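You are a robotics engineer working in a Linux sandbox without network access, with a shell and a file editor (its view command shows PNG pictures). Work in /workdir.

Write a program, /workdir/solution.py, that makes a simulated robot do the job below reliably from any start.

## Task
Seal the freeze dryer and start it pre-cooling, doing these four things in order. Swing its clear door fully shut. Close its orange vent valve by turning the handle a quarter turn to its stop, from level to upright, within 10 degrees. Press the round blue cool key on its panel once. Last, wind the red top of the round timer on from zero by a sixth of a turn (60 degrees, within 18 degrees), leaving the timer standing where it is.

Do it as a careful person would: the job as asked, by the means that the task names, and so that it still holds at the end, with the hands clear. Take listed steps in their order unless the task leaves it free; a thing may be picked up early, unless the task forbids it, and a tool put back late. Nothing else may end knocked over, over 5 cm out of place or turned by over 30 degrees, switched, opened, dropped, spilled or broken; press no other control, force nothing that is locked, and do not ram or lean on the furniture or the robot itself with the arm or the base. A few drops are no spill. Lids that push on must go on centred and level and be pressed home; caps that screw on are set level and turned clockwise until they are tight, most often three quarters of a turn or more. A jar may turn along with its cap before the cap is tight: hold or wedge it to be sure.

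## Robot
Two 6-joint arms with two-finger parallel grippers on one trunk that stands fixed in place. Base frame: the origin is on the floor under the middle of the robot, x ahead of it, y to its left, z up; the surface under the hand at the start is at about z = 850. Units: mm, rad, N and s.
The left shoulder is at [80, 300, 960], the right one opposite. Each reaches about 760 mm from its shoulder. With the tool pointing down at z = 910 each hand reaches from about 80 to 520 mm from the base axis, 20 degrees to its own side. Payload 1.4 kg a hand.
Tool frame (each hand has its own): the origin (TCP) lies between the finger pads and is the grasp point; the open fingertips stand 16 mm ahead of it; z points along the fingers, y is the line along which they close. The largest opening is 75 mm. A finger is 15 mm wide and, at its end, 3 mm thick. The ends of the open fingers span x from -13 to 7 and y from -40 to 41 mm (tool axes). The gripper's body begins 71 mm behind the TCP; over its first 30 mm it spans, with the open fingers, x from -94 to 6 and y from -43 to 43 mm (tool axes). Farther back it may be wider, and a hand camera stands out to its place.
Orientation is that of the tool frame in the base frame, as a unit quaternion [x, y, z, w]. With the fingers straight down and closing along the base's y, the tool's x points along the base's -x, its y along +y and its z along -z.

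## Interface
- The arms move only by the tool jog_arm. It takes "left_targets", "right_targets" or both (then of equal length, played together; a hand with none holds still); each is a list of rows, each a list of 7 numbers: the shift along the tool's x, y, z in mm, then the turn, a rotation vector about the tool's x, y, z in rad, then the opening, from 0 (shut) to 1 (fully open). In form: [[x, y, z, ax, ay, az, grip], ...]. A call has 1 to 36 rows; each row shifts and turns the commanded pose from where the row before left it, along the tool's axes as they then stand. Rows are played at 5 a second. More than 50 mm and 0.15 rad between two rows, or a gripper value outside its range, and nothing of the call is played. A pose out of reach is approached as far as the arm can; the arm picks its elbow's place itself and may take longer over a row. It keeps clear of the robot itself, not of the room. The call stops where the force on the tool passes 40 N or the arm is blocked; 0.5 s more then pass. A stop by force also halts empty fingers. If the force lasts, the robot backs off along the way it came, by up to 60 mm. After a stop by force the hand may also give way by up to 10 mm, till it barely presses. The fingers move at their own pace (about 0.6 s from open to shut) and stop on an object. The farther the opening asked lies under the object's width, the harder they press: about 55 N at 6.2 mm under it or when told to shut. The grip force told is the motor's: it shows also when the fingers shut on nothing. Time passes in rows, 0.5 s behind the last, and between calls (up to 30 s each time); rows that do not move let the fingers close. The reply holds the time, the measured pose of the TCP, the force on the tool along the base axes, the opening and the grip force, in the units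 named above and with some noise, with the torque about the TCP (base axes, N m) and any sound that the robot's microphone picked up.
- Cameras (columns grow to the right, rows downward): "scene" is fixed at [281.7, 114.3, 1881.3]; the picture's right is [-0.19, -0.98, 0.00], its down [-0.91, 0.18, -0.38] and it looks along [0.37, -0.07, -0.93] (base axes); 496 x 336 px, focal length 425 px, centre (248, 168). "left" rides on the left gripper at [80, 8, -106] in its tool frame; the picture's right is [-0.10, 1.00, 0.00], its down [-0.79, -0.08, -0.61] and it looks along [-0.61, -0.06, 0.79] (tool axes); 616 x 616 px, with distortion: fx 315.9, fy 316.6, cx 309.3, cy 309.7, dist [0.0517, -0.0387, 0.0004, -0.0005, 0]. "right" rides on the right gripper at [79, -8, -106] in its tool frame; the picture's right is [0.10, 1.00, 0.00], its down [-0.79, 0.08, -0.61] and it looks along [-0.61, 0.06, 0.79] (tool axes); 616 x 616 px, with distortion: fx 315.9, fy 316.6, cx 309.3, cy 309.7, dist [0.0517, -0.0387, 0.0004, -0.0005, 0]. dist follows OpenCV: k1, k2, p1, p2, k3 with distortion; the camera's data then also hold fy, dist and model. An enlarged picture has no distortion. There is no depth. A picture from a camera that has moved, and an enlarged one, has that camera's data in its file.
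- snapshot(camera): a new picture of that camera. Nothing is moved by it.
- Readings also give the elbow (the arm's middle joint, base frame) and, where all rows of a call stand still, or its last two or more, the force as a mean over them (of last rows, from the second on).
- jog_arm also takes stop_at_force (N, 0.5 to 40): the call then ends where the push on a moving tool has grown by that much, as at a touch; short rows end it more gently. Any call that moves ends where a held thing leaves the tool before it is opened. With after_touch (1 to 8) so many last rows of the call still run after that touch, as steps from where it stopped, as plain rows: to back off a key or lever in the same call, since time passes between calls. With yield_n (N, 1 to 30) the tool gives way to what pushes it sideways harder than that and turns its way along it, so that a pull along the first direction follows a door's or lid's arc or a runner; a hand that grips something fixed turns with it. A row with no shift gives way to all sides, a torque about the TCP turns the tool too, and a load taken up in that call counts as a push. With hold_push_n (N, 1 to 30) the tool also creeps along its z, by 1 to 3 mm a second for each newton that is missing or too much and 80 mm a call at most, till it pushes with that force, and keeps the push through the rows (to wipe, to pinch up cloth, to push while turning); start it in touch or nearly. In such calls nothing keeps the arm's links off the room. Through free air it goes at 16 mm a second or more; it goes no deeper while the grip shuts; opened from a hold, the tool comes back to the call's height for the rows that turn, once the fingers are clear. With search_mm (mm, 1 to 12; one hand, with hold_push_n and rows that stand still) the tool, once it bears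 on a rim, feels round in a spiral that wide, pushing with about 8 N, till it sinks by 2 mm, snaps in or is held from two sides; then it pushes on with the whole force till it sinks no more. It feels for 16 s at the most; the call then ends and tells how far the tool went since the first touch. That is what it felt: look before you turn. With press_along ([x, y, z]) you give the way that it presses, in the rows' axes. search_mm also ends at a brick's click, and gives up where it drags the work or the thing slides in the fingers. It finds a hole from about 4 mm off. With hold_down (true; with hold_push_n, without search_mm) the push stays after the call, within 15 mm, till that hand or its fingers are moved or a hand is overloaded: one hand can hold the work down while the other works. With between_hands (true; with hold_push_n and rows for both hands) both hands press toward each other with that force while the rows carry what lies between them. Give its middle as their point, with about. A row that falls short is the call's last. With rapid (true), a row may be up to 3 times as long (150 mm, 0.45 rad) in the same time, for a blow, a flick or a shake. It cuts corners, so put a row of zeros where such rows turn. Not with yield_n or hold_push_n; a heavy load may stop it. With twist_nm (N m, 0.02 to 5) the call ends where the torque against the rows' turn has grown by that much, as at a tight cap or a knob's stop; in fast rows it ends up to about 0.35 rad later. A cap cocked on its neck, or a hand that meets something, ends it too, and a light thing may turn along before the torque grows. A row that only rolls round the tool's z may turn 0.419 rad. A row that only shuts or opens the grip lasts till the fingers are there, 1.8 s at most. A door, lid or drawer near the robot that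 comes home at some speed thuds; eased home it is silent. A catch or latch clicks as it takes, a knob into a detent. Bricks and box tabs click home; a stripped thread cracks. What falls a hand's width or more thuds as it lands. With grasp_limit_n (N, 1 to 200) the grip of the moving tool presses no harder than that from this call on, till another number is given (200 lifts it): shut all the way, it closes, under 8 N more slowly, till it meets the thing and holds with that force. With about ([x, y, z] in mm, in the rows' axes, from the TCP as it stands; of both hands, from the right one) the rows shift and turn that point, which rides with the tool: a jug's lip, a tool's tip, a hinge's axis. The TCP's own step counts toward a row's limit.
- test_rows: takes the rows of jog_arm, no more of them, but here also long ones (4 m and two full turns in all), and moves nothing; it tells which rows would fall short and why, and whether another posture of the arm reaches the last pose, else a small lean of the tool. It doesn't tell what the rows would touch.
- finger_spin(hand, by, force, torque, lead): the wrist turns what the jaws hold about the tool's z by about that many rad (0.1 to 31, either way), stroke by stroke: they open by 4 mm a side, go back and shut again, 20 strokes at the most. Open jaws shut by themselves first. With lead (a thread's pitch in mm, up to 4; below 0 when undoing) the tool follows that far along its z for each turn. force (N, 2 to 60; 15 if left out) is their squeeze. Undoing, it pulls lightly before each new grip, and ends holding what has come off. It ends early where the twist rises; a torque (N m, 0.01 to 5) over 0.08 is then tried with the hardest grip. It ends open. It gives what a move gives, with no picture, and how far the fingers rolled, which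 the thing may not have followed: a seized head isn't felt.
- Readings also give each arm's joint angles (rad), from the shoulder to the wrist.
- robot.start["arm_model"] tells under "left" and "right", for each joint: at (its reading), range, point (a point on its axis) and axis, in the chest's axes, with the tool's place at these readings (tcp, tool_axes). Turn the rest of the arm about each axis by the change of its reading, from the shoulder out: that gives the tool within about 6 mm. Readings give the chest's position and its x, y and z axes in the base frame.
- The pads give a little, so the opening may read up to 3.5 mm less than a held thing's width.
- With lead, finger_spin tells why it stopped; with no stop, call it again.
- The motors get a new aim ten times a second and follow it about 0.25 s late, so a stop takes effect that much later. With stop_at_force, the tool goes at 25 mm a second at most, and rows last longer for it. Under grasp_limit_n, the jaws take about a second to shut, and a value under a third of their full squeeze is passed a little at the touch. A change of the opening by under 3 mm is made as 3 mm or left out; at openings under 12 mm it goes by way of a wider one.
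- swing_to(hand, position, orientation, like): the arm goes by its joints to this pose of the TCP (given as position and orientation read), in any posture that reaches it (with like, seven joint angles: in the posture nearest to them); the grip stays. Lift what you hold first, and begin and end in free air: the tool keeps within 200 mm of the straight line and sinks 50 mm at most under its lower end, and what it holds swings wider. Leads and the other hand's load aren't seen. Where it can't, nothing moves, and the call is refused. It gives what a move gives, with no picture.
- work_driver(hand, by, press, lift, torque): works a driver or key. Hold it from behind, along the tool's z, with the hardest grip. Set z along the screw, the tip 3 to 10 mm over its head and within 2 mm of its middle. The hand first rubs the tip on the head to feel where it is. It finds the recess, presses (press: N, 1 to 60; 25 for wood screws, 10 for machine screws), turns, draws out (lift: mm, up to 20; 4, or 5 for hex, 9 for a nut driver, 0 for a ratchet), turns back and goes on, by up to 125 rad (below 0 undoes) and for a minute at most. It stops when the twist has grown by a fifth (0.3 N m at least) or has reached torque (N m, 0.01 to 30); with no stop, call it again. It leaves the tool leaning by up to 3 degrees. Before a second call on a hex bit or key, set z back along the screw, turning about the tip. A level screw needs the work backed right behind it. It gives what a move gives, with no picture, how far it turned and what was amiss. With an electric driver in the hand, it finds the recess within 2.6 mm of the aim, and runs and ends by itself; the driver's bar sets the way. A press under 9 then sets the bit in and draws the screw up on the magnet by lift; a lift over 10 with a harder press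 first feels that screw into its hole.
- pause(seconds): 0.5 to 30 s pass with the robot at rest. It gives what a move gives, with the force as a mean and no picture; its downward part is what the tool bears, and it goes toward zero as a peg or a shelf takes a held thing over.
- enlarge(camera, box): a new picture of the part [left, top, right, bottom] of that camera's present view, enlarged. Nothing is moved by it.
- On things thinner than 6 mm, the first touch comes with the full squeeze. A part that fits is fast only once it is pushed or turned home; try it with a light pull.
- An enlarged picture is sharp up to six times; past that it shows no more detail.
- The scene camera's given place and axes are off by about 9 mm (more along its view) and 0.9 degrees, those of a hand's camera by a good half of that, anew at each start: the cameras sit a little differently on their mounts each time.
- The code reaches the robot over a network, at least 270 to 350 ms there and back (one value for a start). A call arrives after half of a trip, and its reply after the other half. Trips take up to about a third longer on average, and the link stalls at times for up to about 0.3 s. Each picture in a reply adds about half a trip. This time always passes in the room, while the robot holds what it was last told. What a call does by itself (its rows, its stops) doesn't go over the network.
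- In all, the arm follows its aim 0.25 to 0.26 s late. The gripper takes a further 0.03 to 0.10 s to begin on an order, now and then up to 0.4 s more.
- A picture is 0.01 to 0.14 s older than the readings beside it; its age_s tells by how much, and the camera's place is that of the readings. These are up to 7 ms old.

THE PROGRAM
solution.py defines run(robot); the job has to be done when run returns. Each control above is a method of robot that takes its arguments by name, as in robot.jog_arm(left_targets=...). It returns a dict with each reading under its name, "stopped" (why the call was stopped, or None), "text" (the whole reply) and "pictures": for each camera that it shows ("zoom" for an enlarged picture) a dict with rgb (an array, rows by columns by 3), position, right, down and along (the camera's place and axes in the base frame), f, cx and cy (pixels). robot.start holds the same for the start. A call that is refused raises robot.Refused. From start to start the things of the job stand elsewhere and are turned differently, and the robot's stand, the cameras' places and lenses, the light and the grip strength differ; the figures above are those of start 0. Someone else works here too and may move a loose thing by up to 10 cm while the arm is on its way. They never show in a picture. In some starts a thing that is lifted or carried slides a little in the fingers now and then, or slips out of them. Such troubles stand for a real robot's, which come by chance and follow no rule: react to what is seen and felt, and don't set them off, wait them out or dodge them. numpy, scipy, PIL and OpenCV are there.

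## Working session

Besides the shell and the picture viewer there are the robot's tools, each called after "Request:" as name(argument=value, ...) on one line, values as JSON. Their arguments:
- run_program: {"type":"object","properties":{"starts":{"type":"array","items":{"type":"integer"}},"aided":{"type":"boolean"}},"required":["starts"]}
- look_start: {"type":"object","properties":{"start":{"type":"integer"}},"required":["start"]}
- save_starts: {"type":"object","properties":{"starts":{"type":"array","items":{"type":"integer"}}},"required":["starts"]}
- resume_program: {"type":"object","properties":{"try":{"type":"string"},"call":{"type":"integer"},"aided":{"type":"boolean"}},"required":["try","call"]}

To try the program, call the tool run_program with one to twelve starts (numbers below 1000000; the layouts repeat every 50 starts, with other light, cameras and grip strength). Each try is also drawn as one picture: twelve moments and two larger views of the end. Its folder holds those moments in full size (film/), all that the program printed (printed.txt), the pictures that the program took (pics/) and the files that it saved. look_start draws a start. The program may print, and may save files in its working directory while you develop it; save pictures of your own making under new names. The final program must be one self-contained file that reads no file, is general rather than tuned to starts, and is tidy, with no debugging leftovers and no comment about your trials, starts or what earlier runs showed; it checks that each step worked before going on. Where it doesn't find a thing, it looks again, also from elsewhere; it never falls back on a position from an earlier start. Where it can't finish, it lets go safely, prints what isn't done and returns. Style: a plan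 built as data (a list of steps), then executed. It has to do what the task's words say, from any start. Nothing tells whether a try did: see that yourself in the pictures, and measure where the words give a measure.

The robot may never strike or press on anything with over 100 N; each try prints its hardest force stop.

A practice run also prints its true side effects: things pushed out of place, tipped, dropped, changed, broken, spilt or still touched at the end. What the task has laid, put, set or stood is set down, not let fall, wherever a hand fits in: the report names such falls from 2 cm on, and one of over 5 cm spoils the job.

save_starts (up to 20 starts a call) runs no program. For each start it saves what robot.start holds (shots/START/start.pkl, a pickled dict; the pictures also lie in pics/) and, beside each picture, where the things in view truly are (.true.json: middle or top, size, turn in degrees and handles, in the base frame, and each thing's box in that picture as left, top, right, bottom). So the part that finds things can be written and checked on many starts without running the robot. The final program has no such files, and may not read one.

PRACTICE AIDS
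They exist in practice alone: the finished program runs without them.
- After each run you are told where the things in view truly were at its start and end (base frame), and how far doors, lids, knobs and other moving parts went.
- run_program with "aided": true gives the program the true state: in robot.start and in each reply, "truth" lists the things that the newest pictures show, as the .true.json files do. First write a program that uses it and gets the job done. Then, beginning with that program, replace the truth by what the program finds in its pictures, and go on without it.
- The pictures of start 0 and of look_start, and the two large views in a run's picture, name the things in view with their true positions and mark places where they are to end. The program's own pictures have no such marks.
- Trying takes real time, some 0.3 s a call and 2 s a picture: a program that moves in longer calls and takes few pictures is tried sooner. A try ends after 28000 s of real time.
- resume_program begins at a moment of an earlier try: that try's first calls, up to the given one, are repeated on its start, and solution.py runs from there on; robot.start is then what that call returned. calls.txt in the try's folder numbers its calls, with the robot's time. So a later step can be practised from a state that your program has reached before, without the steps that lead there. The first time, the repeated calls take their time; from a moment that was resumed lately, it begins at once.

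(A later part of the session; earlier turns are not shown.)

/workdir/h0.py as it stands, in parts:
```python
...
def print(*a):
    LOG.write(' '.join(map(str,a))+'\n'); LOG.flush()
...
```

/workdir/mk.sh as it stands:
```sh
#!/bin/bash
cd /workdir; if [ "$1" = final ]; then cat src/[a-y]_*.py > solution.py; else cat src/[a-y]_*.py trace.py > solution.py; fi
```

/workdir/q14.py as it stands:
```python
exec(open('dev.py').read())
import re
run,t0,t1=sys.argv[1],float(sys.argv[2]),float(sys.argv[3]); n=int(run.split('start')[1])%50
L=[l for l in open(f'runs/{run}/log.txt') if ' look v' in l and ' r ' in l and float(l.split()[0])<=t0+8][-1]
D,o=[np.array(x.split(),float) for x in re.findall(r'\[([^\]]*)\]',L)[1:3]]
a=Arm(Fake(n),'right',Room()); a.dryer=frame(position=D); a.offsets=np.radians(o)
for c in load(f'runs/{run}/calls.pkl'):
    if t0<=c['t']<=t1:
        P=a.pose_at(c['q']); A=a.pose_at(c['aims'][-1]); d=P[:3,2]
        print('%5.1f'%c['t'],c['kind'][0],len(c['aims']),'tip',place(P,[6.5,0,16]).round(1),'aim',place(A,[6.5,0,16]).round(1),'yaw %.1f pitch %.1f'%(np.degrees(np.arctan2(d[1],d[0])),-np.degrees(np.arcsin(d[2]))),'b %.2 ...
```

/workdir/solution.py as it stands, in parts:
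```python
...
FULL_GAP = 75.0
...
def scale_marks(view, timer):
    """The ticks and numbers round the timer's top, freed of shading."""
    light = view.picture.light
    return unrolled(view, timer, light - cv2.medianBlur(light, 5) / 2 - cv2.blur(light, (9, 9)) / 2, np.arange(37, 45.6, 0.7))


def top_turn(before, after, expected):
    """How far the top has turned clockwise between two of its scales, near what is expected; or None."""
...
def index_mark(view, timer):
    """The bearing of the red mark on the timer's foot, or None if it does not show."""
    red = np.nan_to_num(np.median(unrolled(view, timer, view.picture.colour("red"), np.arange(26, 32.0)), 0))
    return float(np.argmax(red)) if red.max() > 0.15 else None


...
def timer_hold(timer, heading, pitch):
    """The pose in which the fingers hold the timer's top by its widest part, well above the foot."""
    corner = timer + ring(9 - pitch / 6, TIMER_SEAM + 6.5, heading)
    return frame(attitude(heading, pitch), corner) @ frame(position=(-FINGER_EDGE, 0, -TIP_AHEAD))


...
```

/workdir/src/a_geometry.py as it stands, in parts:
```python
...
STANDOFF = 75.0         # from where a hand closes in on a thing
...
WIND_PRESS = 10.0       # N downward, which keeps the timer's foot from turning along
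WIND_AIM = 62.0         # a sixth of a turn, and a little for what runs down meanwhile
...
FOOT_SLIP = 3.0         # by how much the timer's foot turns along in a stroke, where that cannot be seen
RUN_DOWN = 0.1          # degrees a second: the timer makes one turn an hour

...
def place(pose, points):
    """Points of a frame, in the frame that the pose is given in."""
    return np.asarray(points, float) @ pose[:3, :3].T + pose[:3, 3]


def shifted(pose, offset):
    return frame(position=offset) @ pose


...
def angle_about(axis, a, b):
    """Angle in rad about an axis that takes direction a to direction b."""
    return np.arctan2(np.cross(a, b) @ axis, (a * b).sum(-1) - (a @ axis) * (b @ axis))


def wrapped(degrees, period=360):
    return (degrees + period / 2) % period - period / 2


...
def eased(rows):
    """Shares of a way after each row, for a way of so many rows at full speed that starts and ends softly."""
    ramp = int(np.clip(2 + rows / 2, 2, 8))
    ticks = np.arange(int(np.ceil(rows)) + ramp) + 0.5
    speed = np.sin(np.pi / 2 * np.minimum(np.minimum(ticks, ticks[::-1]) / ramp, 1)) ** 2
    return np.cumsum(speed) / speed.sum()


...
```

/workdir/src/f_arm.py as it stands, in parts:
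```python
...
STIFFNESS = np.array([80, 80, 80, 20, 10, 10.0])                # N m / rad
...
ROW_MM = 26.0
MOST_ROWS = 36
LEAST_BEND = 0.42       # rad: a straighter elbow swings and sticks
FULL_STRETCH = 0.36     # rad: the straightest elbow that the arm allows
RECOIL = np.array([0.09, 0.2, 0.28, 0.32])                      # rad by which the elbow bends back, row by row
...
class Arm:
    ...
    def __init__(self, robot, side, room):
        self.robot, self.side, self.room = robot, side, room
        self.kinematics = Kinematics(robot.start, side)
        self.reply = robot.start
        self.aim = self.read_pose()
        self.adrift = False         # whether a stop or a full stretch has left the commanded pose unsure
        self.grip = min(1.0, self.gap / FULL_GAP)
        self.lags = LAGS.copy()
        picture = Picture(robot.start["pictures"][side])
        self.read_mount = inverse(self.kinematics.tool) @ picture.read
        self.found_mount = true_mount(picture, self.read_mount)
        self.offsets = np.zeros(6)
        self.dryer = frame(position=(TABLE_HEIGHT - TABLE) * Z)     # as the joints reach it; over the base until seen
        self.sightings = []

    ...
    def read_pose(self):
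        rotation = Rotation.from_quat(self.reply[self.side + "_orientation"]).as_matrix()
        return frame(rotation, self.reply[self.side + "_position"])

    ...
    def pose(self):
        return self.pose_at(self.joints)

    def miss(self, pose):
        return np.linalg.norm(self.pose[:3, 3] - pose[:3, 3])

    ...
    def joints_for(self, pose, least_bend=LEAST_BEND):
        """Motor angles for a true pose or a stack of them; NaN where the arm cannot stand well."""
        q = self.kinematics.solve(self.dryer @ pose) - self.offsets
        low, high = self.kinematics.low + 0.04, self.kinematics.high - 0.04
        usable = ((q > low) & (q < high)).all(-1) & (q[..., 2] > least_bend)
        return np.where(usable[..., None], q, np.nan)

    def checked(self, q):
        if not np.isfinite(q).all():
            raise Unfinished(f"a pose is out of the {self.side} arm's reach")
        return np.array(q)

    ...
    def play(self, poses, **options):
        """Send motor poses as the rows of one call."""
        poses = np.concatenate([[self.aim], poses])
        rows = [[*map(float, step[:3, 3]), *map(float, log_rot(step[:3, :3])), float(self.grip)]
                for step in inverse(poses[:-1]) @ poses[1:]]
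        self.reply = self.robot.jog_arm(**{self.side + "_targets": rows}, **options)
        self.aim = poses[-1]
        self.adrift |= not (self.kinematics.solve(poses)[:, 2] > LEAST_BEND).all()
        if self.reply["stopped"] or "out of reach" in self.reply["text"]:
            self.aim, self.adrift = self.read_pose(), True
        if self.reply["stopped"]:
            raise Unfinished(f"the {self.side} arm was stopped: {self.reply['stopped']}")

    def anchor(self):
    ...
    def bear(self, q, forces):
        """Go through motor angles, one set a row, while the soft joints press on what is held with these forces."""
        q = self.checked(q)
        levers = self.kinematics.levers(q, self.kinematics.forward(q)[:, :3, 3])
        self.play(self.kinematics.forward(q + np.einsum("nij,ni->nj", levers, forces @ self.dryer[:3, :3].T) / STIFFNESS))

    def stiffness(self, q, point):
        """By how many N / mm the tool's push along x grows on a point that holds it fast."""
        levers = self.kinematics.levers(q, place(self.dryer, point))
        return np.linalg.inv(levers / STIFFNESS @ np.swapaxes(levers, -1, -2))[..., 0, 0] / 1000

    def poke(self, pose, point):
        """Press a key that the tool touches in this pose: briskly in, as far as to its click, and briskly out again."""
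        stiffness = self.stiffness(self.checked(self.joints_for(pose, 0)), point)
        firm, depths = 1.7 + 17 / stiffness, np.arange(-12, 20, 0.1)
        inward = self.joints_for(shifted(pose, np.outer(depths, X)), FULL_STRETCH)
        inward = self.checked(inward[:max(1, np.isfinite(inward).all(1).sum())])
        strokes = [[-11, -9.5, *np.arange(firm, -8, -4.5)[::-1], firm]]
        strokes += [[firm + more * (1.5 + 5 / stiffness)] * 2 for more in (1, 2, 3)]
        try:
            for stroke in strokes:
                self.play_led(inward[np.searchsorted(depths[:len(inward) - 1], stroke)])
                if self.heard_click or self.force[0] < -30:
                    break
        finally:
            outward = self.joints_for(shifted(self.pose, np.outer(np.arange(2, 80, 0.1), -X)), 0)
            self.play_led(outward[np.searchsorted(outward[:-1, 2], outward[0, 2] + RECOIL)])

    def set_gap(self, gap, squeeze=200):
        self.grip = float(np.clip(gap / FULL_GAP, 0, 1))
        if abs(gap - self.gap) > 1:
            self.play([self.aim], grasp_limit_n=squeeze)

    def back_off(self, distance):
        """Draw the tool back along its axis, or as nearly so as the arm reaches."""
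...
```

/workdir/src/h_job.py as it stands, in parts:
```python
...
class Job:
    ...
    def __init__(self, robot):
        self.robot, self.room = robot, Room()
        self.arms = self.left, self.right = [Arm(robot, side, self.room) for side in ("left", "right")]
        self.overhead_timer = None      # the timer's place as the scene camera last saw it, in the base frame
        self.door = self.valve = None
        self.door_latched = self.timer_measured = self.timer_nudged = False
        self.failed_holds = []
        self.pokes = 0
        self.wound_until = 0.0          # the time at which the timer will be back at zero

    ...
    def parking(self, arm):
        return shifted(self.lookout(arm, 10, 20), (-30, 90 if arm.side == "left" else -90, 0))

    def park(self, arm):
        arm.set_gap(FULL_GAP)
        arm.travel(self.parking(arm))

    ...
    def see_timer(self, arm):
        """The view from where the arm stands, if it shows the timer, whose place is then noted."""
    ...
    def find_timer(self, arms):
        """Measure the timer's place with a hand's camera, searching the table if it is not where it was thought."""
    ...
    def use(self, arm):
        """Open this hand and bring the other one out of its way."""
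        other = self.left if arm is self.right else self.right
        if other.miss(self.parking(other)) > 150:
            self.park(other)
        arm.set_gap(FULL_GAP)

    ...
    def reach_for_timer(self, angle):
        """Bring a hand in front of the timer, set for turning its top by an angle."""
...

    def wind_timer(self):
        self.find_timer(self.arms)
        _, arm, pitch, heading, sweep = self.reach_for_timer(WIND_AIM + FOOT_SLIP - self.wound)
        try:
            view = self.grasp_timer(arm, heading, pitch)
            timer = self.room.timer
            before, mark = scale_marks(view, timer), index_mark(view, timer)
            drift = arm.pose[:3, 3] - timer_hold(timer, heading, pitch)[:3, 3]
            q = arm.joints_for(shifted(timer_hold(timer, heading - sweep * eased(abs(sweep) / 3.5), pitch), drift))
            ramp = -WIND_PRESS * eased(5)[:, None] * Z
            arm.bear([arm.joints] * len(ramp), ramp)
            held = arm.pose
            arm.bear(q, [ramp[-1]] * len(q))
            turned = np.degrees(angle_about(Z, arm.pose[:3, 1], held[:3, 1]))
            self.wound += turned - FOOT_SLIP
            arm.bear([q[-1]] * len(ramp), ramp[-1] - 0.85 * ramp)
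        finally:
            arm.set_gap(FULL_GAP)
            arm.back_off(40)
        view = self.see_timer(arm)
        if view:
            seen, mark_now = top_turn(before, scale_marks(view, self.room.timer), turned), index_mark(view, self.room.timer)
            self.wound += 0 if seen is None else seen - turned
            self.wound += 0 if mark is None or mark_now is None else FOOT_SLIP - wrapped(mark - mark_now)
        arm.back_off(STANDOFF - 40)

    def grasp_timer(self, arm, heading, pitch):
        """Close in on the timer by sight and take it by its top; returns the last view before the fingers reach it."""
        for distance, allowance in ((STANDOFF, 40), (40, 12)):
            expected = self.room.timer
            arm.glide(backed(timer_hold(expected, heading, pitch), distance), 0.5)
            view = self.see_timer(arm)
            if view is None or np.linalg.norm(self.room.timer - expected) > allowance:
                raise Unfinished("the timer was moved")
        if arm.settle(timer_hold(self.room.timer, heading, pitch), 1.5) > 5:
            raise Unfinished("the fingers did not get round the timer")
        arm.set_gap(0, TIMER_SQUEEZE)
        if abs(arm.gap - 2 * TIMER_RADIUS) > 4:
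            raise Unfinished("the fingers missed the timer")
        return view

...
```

```bash
cd /workdir; python3 - <<'EOF'
import re
def sub(f,a,b):
    s=open(f).read(); assert s.count(a)==1,(f,a,s.count(a)); open(f,'w').write(s.replace(a,b))
f='src/f_arm.py'
sub(f,'''        self.reply = robot.start
        self.aim = self.read_pose()
''','''        self.partner = None         # the other arm
        self.reply = robot.start
        self.aim = self.read_pose()
''')
sub(f,'''        if self.reply["stopped"]:
            raise Unfinished''','''        if self.reply["stopped"]:
            self.partner.adrift = True
            raise Unfinished''')
sub(f,'''    def stiffness(self, q, point):
        """By how many N / mm the tool's push along x grows on a point that holds it fast."""
        levers = self.kinematics.levers(q, place(self.dryer, point))
        return np.linalg.inv(levers / STIFFNESS @ np.swapaxes(levers, -1, -2))[..., 0, 0] / 1000
''','''    def compliance(self, q, point):
        """How a point that rides with the tool gives way to a force, in mm / N."""
        levers = self.kinematics.levers(q, place(self.dryer, point))
        return 1000 * levers / STIFFNESS @ np.swapaxes(levers, -1, -2)

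    def stiffness(self, q, point):
        """By how many N / mm the tool's push along x grows on a point that holds it fast."""
        return np.linalg.inv(self.compliance(q, point))[..., 0, 0]
''')
sub(f,'firm, depths = 1.7 + 17','firm, depths = 2.3 + 17')
sub(f,'''MOST_ROWS = 36
''','''MOST_ROWS = 36
MOST_LEAD = 78.0        # how far the tool's aim may lie beyond it before the arm counts as blocked
''')
f='src/h_job.py'
sub(f,'''for side in ("left", "right")]
''','''for side in ("left", "right")]
        self.left.partner, self.right.partner = self.right, self.left
''')
sub(f,'''        other = self.left if arm is self.right else self.right
        if other.miss(self.parking(other)) > 150:
            self.park(other)
''','''        if arm.partner.miss(self.parking(arm.partner)) > 150:
            self.park(arm.partner)
''')
s=open(f).read()
a=s.index('    def wind_timer(self):'); b=s.index('    def grasp_timer(')
s=s[:a]+'''    def wind_timer(self):
        self.find_timer(self.arms)
        wound_by_then = max(self.wound - REACH_TIME * RUN_DOWN, 0)
        _, arm, pitch, heading, sweep = self.reach_for_timer(WIND_AIM + FOOT_SLIP - wound_by_then)
        try:
            view = self.grasp_timer(arm, heading, pitch)
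            scale, mark = scale_marks(view, self.room.timer), index_mark(view, self.room.timer)
            turned = self.turn_top(arm, heading, pitch, sweep)
            self.wound += turned - FOOT_SLIP
        finally:
            arm.set_gap(FULL_GAP)
            arm.back_off(40)
        view = self.see_timer(arm)
        if view:
            seen = top_turn(scale, scale_marks(view, self.room.timer), turned)
            mark_now = index_mark(view, self.room.timer)
            self.wound += 0 if seen is None else seen - turned
            self.wound += 0 if mark is None or mark_now is None else FOOT_SLIP - wrapped(mark - mark_now)
        arm.back_off(STANDOFF - 40)

    def turn_top(self, arm, heading, pitch, sweep):
        """Press the held timer down and turn its top; returns how far the hand got."""
        timer, held = self.room.timer, arm.pose
        drift = held[:3, 3] - timer_hold(timer, heading, pitch)[:3, 3]
        q = arm.joints_for(shifted(timer_hold(timer, heading - sweep * eased(abs(sweep) / 3.5), pitch), drift))
        press = min(WIND_PRESS, MOST_LEAD / np.linalg.norm(arm.compliance(arm.checked(q), timer) @ Z, axis=1).max())
        ramp = -press * eased(5)[:, None] * Z
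        try:
            arm.bear([arm.joints] * len(ramp), ramp)
            arm.bear(q, [ramp[-1]] * len(q))
            arm.bear([q[-1]] * len(ramp), ramp[-1] - 0.85 * ramp)
        except Unfinished as trouble:
            print(f"turning the timer's top: {trouble}")
        return np.degrees(angle_about(Z, arm.pose[:3, 1], held[:3, 1]))

'''+s[b:]
s=s.replace("arm.compliance(arm.checked(q), timer)","arm.compliance(arm.checked(q), held[:3, 3])")
open(f,'w').write(s)
sub('src/a_geometry.py','''RUN_DOWN = 0.1 ''','''REACH_TIME = 50.0       # s from the end of one winding stroke to the end of the next
RUN_DOWN = 0.1 ''')
EOF
./mk.sh; python3 -c "import ast;ast.parse(open('solution.py').read())"; grep -n "dial\|wound" runs/035*start1[345]/log.txt | head -20; cat runs/035*/printed.txt
```

```text
All done; the timer is wound by 61 degrees.
wind the timer: the left arm was stopped: stopped in row 7 (left hand): the arm was blocked; the commanded pose is now the measured one
wind the timer: the fingers did not get round the timer
wind the timer: the fingers did not get round the timer
wind the timer: the left arm was stopped: stopped in row 12 (left hand): the arm was blocked; the commanded pose is now the measured one
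wind the timer: the right arm was stopped: stopped in row 1 (right hand): the held thing left the tool; the commanded pose is now the measured one
wind the timer: the fingers did not get round the timer
Not done: wind the timer
All done; the timer is wound by 60 degrees.
All done; the timer is wound by 61 degrees.
All done; the timer is wound by 57 degrees.
All done; the timer is wound by 60 degrees.
All done; the timer is wound by 61 degrees.
All done; the timer is wound by 60 degrees.
```

```bash
cd /workdir; sed -i 's/# s from the end of one winding stroke to the end of the next/# s that a winding stroke takes, with the reach for it/' src/a_geometry.py; ./mk.sh
```

```text
(no output)
```

Request:
run_program(starts=[4,5,6,7,8,10,11,12,16,17,18,19], aided=true)

```text
start 4: the program ran to its end; ended at 239 s after 90 calls; force stops 0; side effects: none; picture: runs/036_start4/film.png
truly, at the start (base frame, mm): freeze dryer door middle [650.0, 179.0, 1030.0], turned to 40.0 degrees (shut 0.0, open 115.0); vent valve middle [724.0, -100.0, 928.0], turned to 90.0 degrees (shut 0.0, open 90.0); cool key middle [746.0, -32.0, 1062.0], slid to -0.0 (shut 0.0, open 2.0); dial middle [373.0, -140.0, 898.0], turned to 0.0 degrees (shut 0.0, open 355.0); kitchen timer middle [373.0, -140.0, 867.0], turned -33.0 degrees; vacuum key middle [746.0, -94.0, 1062.0], slid to -0.0 (shut 0.0, open 2.0); freeze dryer power switch middle [743.0, -20.0, 920.0], turned to -11.0 degrees (shut 11.0, open -11.0)
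truly, at the end (base frame, mm): freeze dryer door middle [736.0, 148.0, 1030.0], turned to 0.0 degrees (shut 0.0, open 115.0); vent valve middle [724.0, -100.0, 928.0], turned to -0.0 degrees (shut 0.0, open 90.0); cool key middle [746.0, -32.0, 1062.0], slid to -0.0 (shut 0.0, open 2.0); dial middle [372.0, -139.0, 898.0], turned to 62.2 degrees (shut 0.0, open 355.0); kitchen timer middle [372.0, -139.0, 867.0], turned -34.0 degrees; vacuum key middle [746.0, -94.0, 1062.0], slid to -0.0 (shut 0.0, open 2.0)
truly, parts that move: freeze dryer door turns from 0 (shut) to 115 (open) degrees: 40 at the start, 0 to 40 on the way, 0 at the end; vent valve turns from 0 (shut) to 90 (open) degrees: 90 at the start, -0 to 90 on the way, -0 at the end; cool key slides from 0 (shut) to 2 (open) mm: -0 at the start, -0 to 1.5 on the way, -0 at the end; dial turns from 0 (shut) to 355 (open) degrees: 0 at the start, 0 to 64 on the way, 62.2 at the end; vacuum key slides from 0 (shut) to 2 (open) mm: -0 at the start, -0 to -0 on the way, -0 at the end; freeze dryer power switch turns from 11 (shut) to -11 (open) degrees: -11 at the start, -11 to -11 on the way, -11 at the end
All done; the timer is wound by 60 degrees.

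start 5: the program ran to its end; ended at 243 s after 88 calls; force stops 0; side effects: none; picture: runs/036_start5/film.png
truly, at the start (base frame, mm): freeze dryer door middle [650.0, 279.0, 1030.0], turned to 40.0 degrees (shut 0.0, open 115.0); vent valve middle [724.0, 0.0, 928.0], turned to 90.0 degrees (shut 0.0, open 90.0); cool key middle [746.0, 68.0, 1062.0], slid to -0.0 (shut 0.0, open 2.0); dial middle [360.0, -122.0, 898.0], turned to 0.0 degrees (shut 0.0, open 355.0); kitchen timer middle [360.0, -122.0, 867.0], turned 60.0 degrees; freeze dryer power switch middle [743.0, 80.0, 920.0], turned to -11.0 degrees (shut 11.0, open -11.0)
truly, at the end (base frame, mm): freeze dryer door middle [736.0, 248.0, 1030.0], turned to 0.0 degrees (shut 0.0, open 115.0); vent valve middle [724.0, 0.0, 928.0], turned to -0.0 degrees (shut 0.0, open 90.0); cool key middle [746.0, 68.0, 1062.0], slid to -0.0 (shut 0.0, open 2.0); dial middle [359.0, -122.0, 898.0], turned to 62.5 degrees (shut 0.0, open 355.0); kitchen timer middle [359.0, -122.0, 867.0], turned 59.0 degrees
truly, parts that move: freeze dryer door turns from 0 (shut) to 115 (open) degrees: 40 at the start, 0 to 40 on the way, 0 at the end; vent valve turns from 0 (shut) to 90 (open) degrees: 90 at the start, -0 to 90 on the way, -0 at the end; cool key slides from 0 (shut) to 2 (open) mm: -0 at the start, -0 to 1.5 on the way, -0 at the end; dial turns from 0 (shut) to 355 (open) degrees: 0 at the start, 0 to 64.2 on the way, 62.5 at the end; freeze dryer power switch turns from 11 (shut) to -11 (open) degrees: -11 at the start, -11 to -11 on the way, -11 at the end; vacuum key slides from 0 (shut) to 2 (open) mm: -0 at the start, -0 to -0 on the way, -0 at the end; spray bottle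 trigger turns from 0 (shut) to 20 (open) degrees: -0 at the start, -0 to -0 on the way, -0 at the end
All done; the timer is wound by 60 degrees.

start 6: the program ran to its end; ended at 233 s after 89 calls; force stops 0; side effects: none; picture: runs/036_start6/film.png
truly, at the start (base frame, mm): freeze dryer door middle [650.0, 179.0, 1030.0], turned to 40.0 degrees (shut 0.0, open 115.0); vent valve middle [724.0, -100.0, 928.0], turned to 90.0 degrees (shut 0.0, open 90.0); cool key middle [746.0, -32.0, 1062.0], slid to -0.0 (shut 0.0, open 2.0); dial middle [357.0, -129.0, 898.0], turned to 0.0 degrees (shut 0.0, open 355.0); kitchen timer middle [357.0, -129.0, 867.0], turned -60.0 degrees; vacuum key middle [746.0, -94.0, 1062.0], slid to -0.0 (shut 0.0, open 2.0); freeze dryer power switch middle [743.0, -20.0, 920.0], turned to -11.0 degrees (shut 11.0, open -11.0); right cupboard door middle [379.0, -164.0, 460.0], turned to 0.0 degrees (shut 0.0, open 108.0)
truly, at the end (base frame, mm): freeze dryer door middle [736.0, 148.0, 1030.0], turned to 0.0 degrees (shut 0.0, open 115.0); vent valve middle [724.0, -100.0, 928.0], turned to -0.0 degrees (shut 0.0, open 90.0); cool key middle [746.0, -32.0, 1062.0], slid to -0.0 (shut 0.0, open 2.0); dial middle [356.0, -128.0, 898.0], turned to 62.2 degrees (shut 0.0, open 355.0); kitchen timer middle [356.0, -128.0, 867.0], turned -60.0 degrees; vacuum key middle [746.0, -94.0, 1062.0], slid to -0.0 (shut 0.0, open 2.0)
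truly, parts that move: freeze dryer door turns from 0 (shut) to 115 (open) degrees: 40 at the start, 0 to 40 on the way, 0 at the end; vent valve turns from 0 (shut) to 90 (open) degrees: 90 at the start, -0 to 90 on the way, -0 at the end; cool key slides from 0 (shut) to 2 (open) mm: -0 at the start, -0 to 1.5 on the way, -0 at the end; dial turns from 0 (shut) to 355 (open) degrees: 0 at the start, 0 to 63.9 on the way, 62.2 at the end; vacuum key slides from 0 (shut) to 2 (open) mm: -0 at the start, -0 to -0 on the way, -0 at the end; freeze dryer power switch turns from 11 (shut) to -11 (open) degrees: -11 at the start, -11 to -11 on the way, -11 at the end; right cupboard door turns from 0 (shut) to 108 (open) degrees: 0 at the start, 0 to 0 on the way, 0 at the end
All done; the timer is wound by 63 degrees.

start 7: the program ran to its end; ended at 281 s after 111 calls; force stops 0; side effects: none; picture: runs/036_start7/film.png
truly, at the start (base frame, mm): freeze dryer door middle [650.0, 179.0, 1030.0], turned to 40.0 degrees (shut 0.0, open 115.0); vent valve middle [724.0, -100.0, 928.0], turned to 90.0 degrees (shut 0.0, open 90.0); cool key middle [746.0, -32.0, 1062.0], slid to -0.0 (shut 0.0, open 2.0); dial middle [551.0, -157.0, 898.0], turned to 0.0 degrees (shut 0.0, open 355.0); kitchen timer middle [551.0, -157.0, 867.0], turned 162.0 degrees; vacuum key middle [746.0, -94.0, 1062.0], slid to -0.0 (shut 0.0, open 2.0); freeze dryer power switch middle [743.0, -20.0, 920.0], turned to -11.0 degrees (shut 11.0, open -11.0)
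truly, at the end (base frame, mm): freeze dryer door middle [736.0, 148.0, 1030.0], turned to 0.0 degrees (shut 0.0, open 115.0); vent valve middle [724.0, -100.0, 928.0], turned to -0.0 degrees (shut 0.0, open 90.0); cool key middle [746.0, -32.0, 1062.0], slid to -0.0 (shut 0.0, open 2.0); dial middle [552.0, -154.0, 898.0], turned to 57.0 degrees (shut 0.0, open 355.0); kitchen timer middle [552.0, -154.0, 867.0], turned 156.0 degrees; vacuum key middle [746.0, -94.0, 1062.0], slid to -0.0 (shut 0.0, open 2.0)
truly, parts that move: freeze dryer door turns from 0 (shut) to 115 (open) degrees: 40 at the start, 0 to 40 on the way, 0 at the end; vent valve turns from 0 (shut) to 90 (open) degrees: 90 at the start, -0 to 90 on the way, -0 at the end; cool key slides from 0 (shut) to 2 (open) mm: -0 at the start, -0 to 1.5 on the way, -0 at the end; dial turns from 0 (shut) to 355 (open) degrees: 0 at the start, 0 to 58.9 on the way, 57 at the end; vacuum key slides from 0 (shut) to 2 (open) mm: -0 at the start, -0 to -0 on the way, -0 at the end; freeze dryer power switch turns from 11 (shut) to -11 (open) degrees: -11 at the start, -11 to -11 on the way, -11 at the end
All done; the timer is wound by 59 degrees.

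start 8: the program ran to its end; ended at 224 s after 85 calls; force stops 0; side effects: none; picture: runs/036_start8/film.png
truly, at the start (base frame, mm): freeze dryer door middle [650.0, 179.0, 1030.0], turned to 40.0 degrees (shut 0.0, open 115.0); vent valve middle [724.0, -100.0, 928.0], turned to 90.0 degrees (shut 0.0, open 90.0); cool key middle [746.0, -32.0, 1062.0], slid to -0.0 (shut 0.0, open 2.0); dial middle [423.0, -34.0, 898.0], turned to 0.0 degrees (shut 0.0, open 355.0); kitchen timer middle [423.0, -34.0, 867.0], turned 7.0 degrees; vacuum key middle [746.0, -94.0, 1062.0], slid to -0.0 (shut 0.0, open 2.0)
truly, at the end (base frame, mm): freeze dryer door middle [736.0, 148.0, 1030.0], turned to 0.0 degrees (shut 0.0, open 115.0); vent valve middle [724.0, -100.0, 928.0], turned to -0.0 degrees (shut 0.0, open 90.0); cool key middle [746.0, -32.0, 1062.0], slid to -0.0 (shut 0.0, open 2.0); dial middle [426.0, -31.0, 898.0], turned to 53.2 degrees (shut 0.0, open 355.0); kitchen timer middle [426.0, -31.0, 867.0], turned -3.0 degrees; vacuum key middle [746.0, -94.0, 1062.0], slid to -0.0 (shut 0.0, open 2.0)
truly, parts that move: freeze dryer door turns from 0 (shut) to 115 (open) degrees: 40 at the start, 0 to 40 on the way, 0 at the end; vent valve turns from 0 (shut) to 90 (open) degrees: 90 at the start, -0 to 90 on the way, -0 at the end; cool key slides from 0 (shut) to 2 (open) mm: -0 at the start, -0 to 1.5 on the way, -0 at the end; dial turns from 0 (shut) to 355 (open) degrees: 0 at the start, 0 to 55.1 on the way, 53.2 at the end; vacuum key slides from 0 (shut) to 2 (open) mm: -0 at the start, -0 to -0 on the way, -0 at the end; freeze dryer power switch turns from 11 (shut) to -11 (open) degrees: -11 at the start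, -11 to -11 on the way, -11 at the end
All done; the timer is wound by 60 degrees.

start 10: the program ran to its end; ended at 239 s after 90 calls; force stops 0; side effects: none; picture: runs/036_start10/film.png
truly, at the start (base frame, mm): freeze dryer door middle [650.0, 179.0, 1030.0], turned to 40.0 degrees (shut 0.0, open 115.0); vent valve middle [724.0, -100.0, 928.0], turned to 90.0 degrees (shut 0.0, open 90.0); cool key middle [746.0, -32.0, 1062.0], slid to -0.0 (shut 0.0, open 2.0); dial middle [600.0, -126.0, 898.0], turned to 0.0 degrees (shut 0.0, open 355.0); kitchen timer middle [600.0, -126.0, 867.0], turned -136.0 degrees; vacuum key middle [746.0, -94.0, 1062.0], slid to -0.0 (shut 0.0, open 2.0); freeze dryer power switch middle [743.0, -20.0, 920.0], turned to -11.0 degrees (shut 11.0, open -11.0)
truly, at the end (base frame, mm): freeze dryer door middle [736.0, 148.0, 1030.0], turned to 0.0 degrees (shut 0.0, open 115.0); vent valve middle [724.0, -100.0, 928.0], turned to -0.0 degrees (shut 0.0, open 90.0); cool key middle [746.0, -32.0, 1062.0], slid to -0.0 (shut 0.0, open 2.0); dial middle [602.0, -123.0, 898.0], turned to 54.6 degrees (shut 0.0, open 355.0); kitchen timer middle [602.0, -123.0, 867.0], turned -145.0 degrees; vacuum key middle [746.0, -94.0, 1062.0], slid to -0.0 (shut 0.0, open 2.0)
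truly, parts that move: freeze dryer door turns from 0 (shut) to 115 (open) degrees: 40 at the start, 0 to 40 on the way, 0 at the end; vent valve turns from 0 (shut) to 90 (open) degrees: 90 at the start, -0 to 90 on the way, -0 at the end; cool key slides from 0 (shut) to 2 (open) mm: -0 at the start, -0 to 1.5 on the way, -0 at the end; dial turns from 0 (shut) to 355 (open) degrees: 0 at the start, 0 to 56.9 on the way, 54.6 at the end; vacuum key slides from 0 (shut) to 2 (open) mm: -0 at the start, -0 to -0 on the way, -0 at the end; freeze dryer power switch turns from 11 (shut) to -11 (open) degrees: -11 at the start, -11 to -11 on the way, -11 at the end; spray bottle trigger turns from 0 (shut) to 20 (open) degrees: -0 at the start, -0 to -0 on the way, -0 at the end
All done; the timer is wound by 60 degrees.

start 11: the program ran to its end; ended at 291 s after 107 calls; force stops 0; side effects: none; picture: runs/036_start11/film.png
truly, at the start (base frame, mm): freeze dryer door middle [700.0, 179.0, 1030.0], turned to 40.0 degrees (shut 0.0, open 115.0); vent valve middle [775.0, -100.0, 928.0], turned to 90.0 degrees (shut 0.0, open 90.0); cool key middle [796.0, -32.0, 1062.0], slid to -0.0 (shut 0.0, open 2.0); dial middle [691.0, 11.0, 898.0], turned to 0.0 degrees (shut 0.0, open 355.0); kitchen timer middle [691.0, 11.0, 867.0], turned 131.0 degrees; left cupboard door middle [429.0, 264.0, 460.0], turned to 0.0 degrees (shut 0.0, open 108.0); right cupboard door middle [429.0, -164.0, 460.0], turned to 0.0 degrees (shut 0.0, open 108.0)
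truly, at the end (base frame, mm): freeze dryer door middle [786.0, 148.0, 1030.0], turned to 0.0 degrees (shut 0.0, open 115.0); vent valve middle [775.0, -100.0, 928.0], turned to -0.0 degrees (shut 0.0, open 90.0); cool key middle [796.0, -32.0, 1062.0], slid to -0.0 (shut 0.0, open 2.0); dial middle [692.0, 18.0, 898.0], turned to 60.0 degrees (shut 0.0, open 355.0)
truly, parts that move: freeze dryer door turns from 0 (shut) to 115 (open) degrees: 40 at the start, 0 to 40 on the way, 0 at the end; vent valve turns from 0 (shut) to 90 (open) degrees: 90 at the start, -0 to 90 on the way, -0 at the end; cool key slides from 0 (shut) to 2 (open) mm: -0 at the start, -0 to 0.9 on the way, -0 at the end; dial turns from 0 (shut) to 355 (open) degrees: 0 at the start, 0 to 62.5 on the way, 60 at the end; left cupboard door turns from 0 (shut) to 108 (open) degrees: 0 at the start, 0 to 0 on the way, 0 at the end; right cupboard door turns from 0 (shut) to 108 (open) degrees: 0 at the start, 0 to 0 on the way, 0 at the end; vacuum key slides from 0 (shut) to 2 (open) mm: -0 at the start, -0 to -0 on the way, -0 at the end; freeze dryer power switch turns from 11 (shut) to -11 (open) degrees: -11 at the start, -11 to -11 on the way, -11 at the end
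All done; the timer is wound by 61 degrees.

start 12: the program ran to its end; ended at 253 s after 94 calls; force stops 1, the hardest at 40 N; side effects: none; picture: runs/036_start12/film.png
truly, at the start (base frame, mm): freeze dryer door middle [700.0, 179.0, 1030.0], turned to 40.0 degrees (shut 0.0, open 115.0); vent valve middle [775.0, -100.0, 928.0], turned to 90.0 degrees (shut 0.0, open 90.0); cool key middle [796.0, -32.0, 1062.0], slid to -0.0 (shut 0.0, open 2.0); dial middle [542.0, -46.0, 898.0], turned to 0.0 degrees (shut 0.0, open 355.0); kitchen timer middle [542.0, -46.0, 867.0], turned 58.0 degrees; left cupboard door middle [429.0, 264.0, 460.0], turned to 0.0 degrees (shut 0.0, open 108.0); right cupboard door middle [429.0, -164.0, 460.0], turned to 0.0 degrees (shut 0.0, open 108.0)
truly, at the end (base frame, mm): freeze dryer door middle [786.0, 148.0, 1030.0], turned to 0.0 degrees (shut 0.0, open 115.0); vent valve middle [775.0, -100.0, 928.0], turned to -0.0 degrees (shut 0.0, open 90.0); cool key middle [796.0, -32.0, 1062.0], slid to -0.0 (shut 0.0, open 2.0); dial middle [542.0, -46.0, 898.0], turned to 61.4 degrees (shut 0.0, open 355.0); kitchen timer middle [542.0, -46.0, 867.0], turned 57.0 degrees
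truly, parts that move: freeze dryer door turns from 0 (shut) to 115 (open) degrees: 40 at the start, 0 to 40 on the way, 0 at the end; vent valve turns from 0 (shut) to 90 (open) degrees: 90 at the start, -0 to 90 on the way, -0 at the end; cool key slides from 0 (shut) to 2 (open) mm: -0 at the start, -0 to 1.5 on the way, -0 at the end; dial turns from 0 (shut) to 355 (open) degrees: 0 at the start, 0 to 63.7 on the way, 61.4 at the end; left cupboard door turns from 0 (shut) to 108 (open) degrees: 0 at the start, 0 to 0 on the way, 0 at the end; right cupboard door turns from 0 (shut) to 108 (open) degrees: 0 at the start, 0 to 0 on the way, 0 at the end; vacuum key slides from 0 (shut) to 2 (open) mm: -0 at the start, -0 to -0 on the way, -0 at the end; freeze dryer power switch turns from 11 (shut) to -11 (open) degrees: -11 at the start, -11 to -11 on the way, -11 at the end
press the cool key: the right arm was stopped: stopped in row 6 (right hand): the force on the tool passed its limit at 40 N (the readings are from after the stop); the commanded pose is now the measured one
All done; the timer is wound by 60 degrees.

start 16: the program ran to its end; ended at 222 s after 86 calls; force stops 0; side effects: none; picture: runs/036_start16/film.png
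truly, at the start (base frame, mm): freeze dryer door middle [650.0, 129.0, 1030.0], turned to 40.0 degrees (shut 0.0, open 115.0); vent valve middle [724.0, -150.0, 928.0], turned to 90.0 degrees (shut 0.0, open 90.0); dial middle [417.0, -362.0, 898.0], turned to 0.0 degrees (shut 0.0, open 355.0); kitchen timer middle [417.0, -362.0, 867.0], turned 139.0 degrees; left cupboard door middle [379.0, 214.0, 460.0], turned to 0.0 degrees (shut 0.0, open 108.0); right cupboard door middle [379.0, -214.0, 460.0], turned to 0.0 degrees (shut 0.0, open 108.0)
truly, at the end (base frame, mm): freeze dryer door middle [736.0, 98.0, 1030.0], turned to 0.0 degrees (shut 0.0, open 115.0); vent valve middle [724.0, -150.0, 928.0], turned to -0.0 degrees (shut 0.0, open 90.0); cool key middle [746.0, -82.0, 1062.0], slid to -0.0 (shut 0.0, open 2.0); dial middle [416.0, -360.0, 898.0], turned to 62.0 degrees (shut 0.0, open 355.0); vacuum key middle [746.0, -144.0, 1062.0], slid to -0.0 (shut 0.0, open 2.0)
truly, parts that move: freeze dryer door turns from 0 (shut) to 115 (open) degrees: 40 at the start, 0 to 40 on the way, 0 at the end; vent valve turns from 0 (shut) to 90 (open) degrees: 90 at the start, -0 to 90 on the way, -0 at the end; dial turns from 0 (shut) to 355 (open) degrees: 0 at the start, 0 to 63.8 on the way, 62 at the end; left cupboard door turns from 0 (shut) to 108 (open) degrees: 0 at the start, 0 to 0 on the way, 0 at the end; right cupboard door turns from 0 (shut) to 108 (open) degrees: 0 at the start, 0 to 0 on the way, 0 at the end; vacuum key slides from 0 (shut) to 2 (open) mm: -0 at the start, -0 to -0 on the way, -0 at the end; freeze dryer power switch turns from 11 (shut) to -11 (open) degrees: -11 at the start, -11 to -11 on the way, -11 at the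 end; cool key slides from 0 (shut) to 2 (open) mm: -0 at the start, -0 to 1.5 on the way, -0 at the end
All done; the timer is wound by 59 degrees.

start 17: the program ran to its end; ended at 241 s after 89 calls; force stops 1, the hardest at 40 N; side effects: none; picture: runs/036_start17/film.png
truly, at the start (base frame, mm): freeze dryer door middle [700.0, 179.0, 1030.0], turned to 40.0 degrees (shut 0.0, open 115.0); vent valve middle [775.0, -100.0, 928.0], turned to 90.0 degrees (shut 0.0, open 90.0); cool key middle [796.0, -32.0, 1062.0], slid to -0.0 (shut 0.0, open 2.0); dial middle [582.0, -214.0, 898.0], turned to 0.0 degrees (shut 0.0, open 355.0); kitchen timer middle [582.0, -214.0, 867.0], turned -59.0 degrees; left cupboard door middle [429.0, 264.0, 460.0], turned to 0.0 degrees (shut 0.0, open 108.0); right cupboard door middle [429.0, -164.0, 460.0], turned to 0.0 degrees (shut 0.0, open 108.0)
truly, at the end (base frame, mm): freeze dryer door middle [786.0, 148.0, 1030.0], turned to 0.0 degrees (shut 0.0, open 115.0); vent valve middle [775.0, -100.0, 928.0], turned to -0.0 degrees (shut 0.0, open 90.0); cool key middle [796.0, -32.0, 1062.0], slid to -0.0 (shut 0.0, open 2.0); dial middle [585.0, -213.0, 898.0], turned to 57.5 degrees (shut 0.0, open 355.0); kitchen timer middle [585.0, -213.0, 867.0], turned -64.0 degrees
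truly, parts that move: freeze dryer door turns from 0 (shut) to 115 (open) degrees: 40 at the start, 0 to 40 on the way, 0 at the end; vent valve turns from 0 (shut) to 90 (open) degrees: 90 at the start, -0 to 90 on the way, -0 at the end; cool key slides from 0 (shut) to 2 (open) mm: -0 at the start, -0 to 1.5 on the way, -0 at the end; dial turns from 0 (shut) to 355 (open) degrees: 0 at the start, 0 to 59.8 on the way, 57.5 at the end; left cupboard door turns from 0 (shut) to 108 (open) degrees: 0 at the start, 0 to 0 on the way, 0 at the end; right cupboard door turns from 0 (shut) to 108 (open) degrees: 0 at the start, 0 to 0 on the way, 0 at the end; vacuum key slides from 0 (shut) to 2 (open) mm: -0 at the start, -0 to -0 on the way, -0 at the end; freeze dryer power switch turns from 11 (shut) to -11 (open) degrees: -11 at the start, -11 to -11 on the way, -11 at the end
press the cool key: the right arm was stopped: stopped in row 6 (right hand): the force on the tool passed its limit at 40 N (the readings are from after the stop); the commanded pose is now the measured one
All done; the timer is wound by 62 degrees.

start 18: the program ran to its end; ended at 248 s after 87 calls; force stops 0; side effects: none; picture: runs/036_start18/film.png
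truly, at the start (base frame, mm): freeze dryer door middle [650.0, 279.0, 1030.0], turned to 40.0 degrees (shut 0.0, open 115.0); vent valve middle [724.0, 0.0, 928.0], turned to 90.0 degrees (shut 0.0, open 90.0); cool key middle [746.0, 68.0, 1062.0], slid to -0.0 (shut 0.0, open 2.0); dial middle [474.0, -144.0, 898.0], turned to 0.0 degrees (shut 0.0, open 355.0); kitchen timer middle [474.0, -144.0, 867.0], turned 62.0 degrees; freeze dryer power switch middle [743.0, 80.0, 920.0], turned to -11.0 degrees (shut 11.0, open -11.0)
truly, at the end (base frame, mm): freeze dryer door middle [736.0, 248.0, 1030.0], turned to 0.0 degrees (shut 0.0, open 115.0); vent valve middle [724.0, 0.0, 928.0], turned to -0.0 degrees (shut 0.0, open 90.0); cool key middle [746.0, 68.0, 1062.0], slid to -0.0 (shut 0.0, open 2.0); dial middle [472.0, -144.0, 898.0], turned to 60.0 degrees (shut 0.0, open 355.0); kitchen timer middle [472.0, -144.0, 867.0], turned 60.0 degrees
truly, parts that move: freeze dryer door turns from 0 (shut) to 115 (open) degrees: 40 at the start, 0 to 40 on the way, 0 at the end; vent valve turns from 0 (shut) to 90 (open) degrees: 90 at the start, -0 to 90 on the way, -0 at the end; cool key slides from 0 (shut) to 2 (open) mm: -0 at the start, -0 to 1.5 on the way, -0 at the end; dial turns from 0 (shut) to 355 (open) degrees: 0 at the start, 0 to 62.2 on the way, 60 at the end; freeze dryer power switch turns from 11 (shut) to -11 (open) degrees: -11 at the start, -11 to -11 on the way, -11 at the end; vacuum key slides from 0 (shut) to 2 (open) mm: -0 at the start, -0 to -0 on the way, -0 at the end; spray bottle trigger turns from 0 (shut) to 20 (open) degrees: -0 at the start, -0 to -0 on the way, -0 at the end
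All done; the timer is wound by 60 degrees.

start 19: the program ran to its end; ended at 257 s after 97 calls; force stops 0; side effects: none; picture: runs/036_start19/film.png
truly, at the start (base frame, mm): freeze dryer door middle [650.0, 179.0, 1030.0], turned to 40.0 degrees (shut 0.0, open 115.0); vent valve middle [724.0, -100.0, 928.0], turned to 90.0 degrees (shut 0.0, open 90.0); cool key middle [746.0, -32.0, 1062.0], slid to -0.0 (shut 0.0, open 2.0); dial middle [470.0, -174.0, 898.0], turned to 0.0 degrees (shut 0.0, open 355.0); kitchen timer middle [470.0, -174.0, 867.0], turned 37.0 degrees; vacuum key middle [746.0, -94.0, 1062.0], slid to -0.0 (shut 0.0, open 2.0); freeze dryer power switch middle [743.0, -20.0, 920.0], turned to -11.0 degrees (shut 11.0, open -11.0)
truly, at the end (base frame, mm): freeze dryer door middle [736.0, 148.0, 1030.0], turned to 0.0 degrees (shut 0.0, open 115.0); vent valve middle [724.0, -100.0, 928.0], turned to -0.0 degrees (shut 0.0, open 90.0); cool key middle [746.0, -32.0, 1062.0], slid to -0.0 (shut 0.0, open 2.0); dial middle [468.0, -172.0, 898.0], turned to 61.8 degrees (shut 0.0, open 355.0); kitchen timer middle [468.0, -172.0, 867.0], turned 37.0 degrees; vacuum key middle [746.0, -94.0, 1062.0], slid to -0.0 (shut 0.0, open 2.0)
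truly, parts that move: freeze dryer door turns from 0 (shut) to 115 (open) degrees: 40 at the start, 0 to 40 on the way, 0 at the end; vent valve turns from 0 (shut) to 90 (open) degrees: 90 at the start, -0 to 90 on the way, -0 at the end; cool key slides from 0 (shut) to 2 (open) mm: -0 at the start, -0 to 1.5 on the way, -0 at the end; dial turns from 0 (shut) to 355 (open) degrees: 0 at the start, 0 to 63.8 on the way, 61.8 at the end; vacuum key slides from 0 (shut) to 2 (open) mm: -0 at the start, -0 to -0 on the way, -0 at the end; freeze dryer power switch turns from 11 (shut) to -11 (open) degrees: -11 at the start, -11 to -11 on the way, -11 at the end
All done; the timer is wound by 59 degrees.
```

```bash
cd /workdir; for d in runs/036_*; do echo $d; grep -E "key_touch|poke|display_width" $d/log.txt | cut -c1-170; done; python3 q14.py 036_start11 160 185
```

```text
runs/036_start10
  136 key_touch (right 0 [-25.4  -2.4   0.3]) 
  166 poke r [-62.7  -1.    1.8] F [ 6.8  3.7 -0.5] gap 0.0 bend 1.29  [-25.4  -2.4   0.3]
  178 display_width 0.89 
runs/036_start11
  147 key_touch (right 0 [-25.1  -7.4  -1.4]) 
  178 poke r [-54.7  -8.5  -1.8] F [ 7.5  3.8 -1.3] gap 0.0 bend 1.10  [-25.1  -7.4  -1.4]
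  190 display_width 0.89 
runs/036_start12
  147 key_touch (right 75.0 [-32.4  -8.7  34.4]) 
  172 !! poke Unfinished('the right arm was stopped: stopped in row 6 (right hand): the force on the tool passed its limit at 40 N (the readings are from after the stop);
  188 display_width 0.86 
  192 display_width 0.86 
runs/036_start16
  124 key_touch (right 0 [-25.   -2.1   1.7]) 
  153 poke r [-72.7   0.2   1.3] F [ 7.4  2.9 -0.4] gap 0.0 bend 1.53  [-25.   -2.1   1.7]
  164 display_width 0.86 
runs/036_start17
  143 key_touch (right 75.0 [-34.2 -12.2  31.3]) 
  168 !! poke Unfinished('the right arm was stopped: stopped in row 6 (right hand): the force on the tool passed its limit at 40 N (the readings are from after the stop);
  185 display_width 0.90 
  188 display_width 0.90 
runs/036_start18
  131 key_touch (left 0 [-25.2   2.1   0.8]) 
  170 poke l [-72.3   1.7   1.2] F [ 5.5 -1.7 -0.3] gap 0.0 bend 1.52  [-25.2   2.1   0.8]
  192 display_width 0.82 
runs/036_start19
  158 key_touch (right 0 [-25.4  -3.2   0.2]) 
  188 poke r [-73.8  -3.3   0.2] F [ 5.2  2.9 -0.8] gap 0.0 bend 1.55  [-25.4  -3.2   0.2]
  200 display_width 0.86 
runs/036_start4
  142 key_touch (right 0 [-25.2  -2.3   1.2]) 
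  172 poke r [-60.2  -1.7   0.5] F [11.5  4.9 -0.4] gap 0.0 bend 1.25  [-25.2  -2.3   1.2]
  184 display_width 0.80 
runs/036_start5
  122 key_touch (left 0 [-25.1   3.1   1.8]) 
  161 poke l [-75.2   1.8  -1.3] F [ 9.2 -3.7 -0.8] gap 0.0 bend 1.56  [-25.1   3.1   1.8]
  181 display_width None 
  186 display_width 0.80 
runs/036_start6
  142 key_touch (right 0 [-25.1  -3.2   2. ]) 
  170 poke r [-67.2  -0.9   3.4] F [ 6.6  4.1 -0.4] gap 0.0 bend 1.36  [-25.1  -3.2   2. ]
  182 display_width 0.80 
runs/036_start7
  190 key_touch (right 0 [-25.3  -3.2   1.1]) 
  219 poke r [-72.   -3.2   1.7] F [6.2 3.1 0.2] gap 0.0 bend 1.48  [-25.3  -3.2   1.1]
  230 display_width 0.80 
runs/036_start8
  132 key_touch (right 0 [-25.2  -2.3   1.1]) 
  161 poke r [-61.2  -1.1   0.6] F [ 7.7  4.1 -1.2] gap 0.0 bend 1.27  [-25.2  -2.3   1.1]
  174 display_width 0.88 
163.7 f 18 tip [-44.4  -1.4  -0.8] aim [-41.8  -1.   -8.3] yaw -9.9 pitch -8.7 b 1.14 F [-7. -3.  1.] 
169.8 f 13 tip [-23.4  -2.6   0.9] aim [-20.9  -3.2  -7.5] yaw -9.6 pitch -8.7 b 0.96 F [-8. -4. -0.] 
174.0 f 4 tip [-20.   -4.   -0.6] aim [-17.9  -4.1  -6.5] yaw -9.3 pitch -9.1 b 0.94 F [-8. -3.  1.] 
176.3 p 7 tip [-4.8 -3.4  1.5] aim [-0.7 -4.1 -6.4] yaw -9.6 pitch -9.2 b 0.75 F [-9. -4.  0.] heard: click
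178.1 p 4 tip [-38.1  -4.4   1.2] aim [-40.8  -3.1  13.3] yaw -9.5 pitch -9.4 b 1.10 F [ 7.  4. -1.] 
183.2 f 21 tip [-97.8   6.  -11. ] aim [-102.3    5.8    1.5] yaw -9.5 pitch -9.6 b 1.48 F [ 5.  3. -1.] 
184.7 p 1 tip [-98.8   5.3  -9.7] aim [-102.3    5.8    1.5] yaw -9.7 pitch -9.6 b 1.49 F [ 5.  2. -2.] 
```

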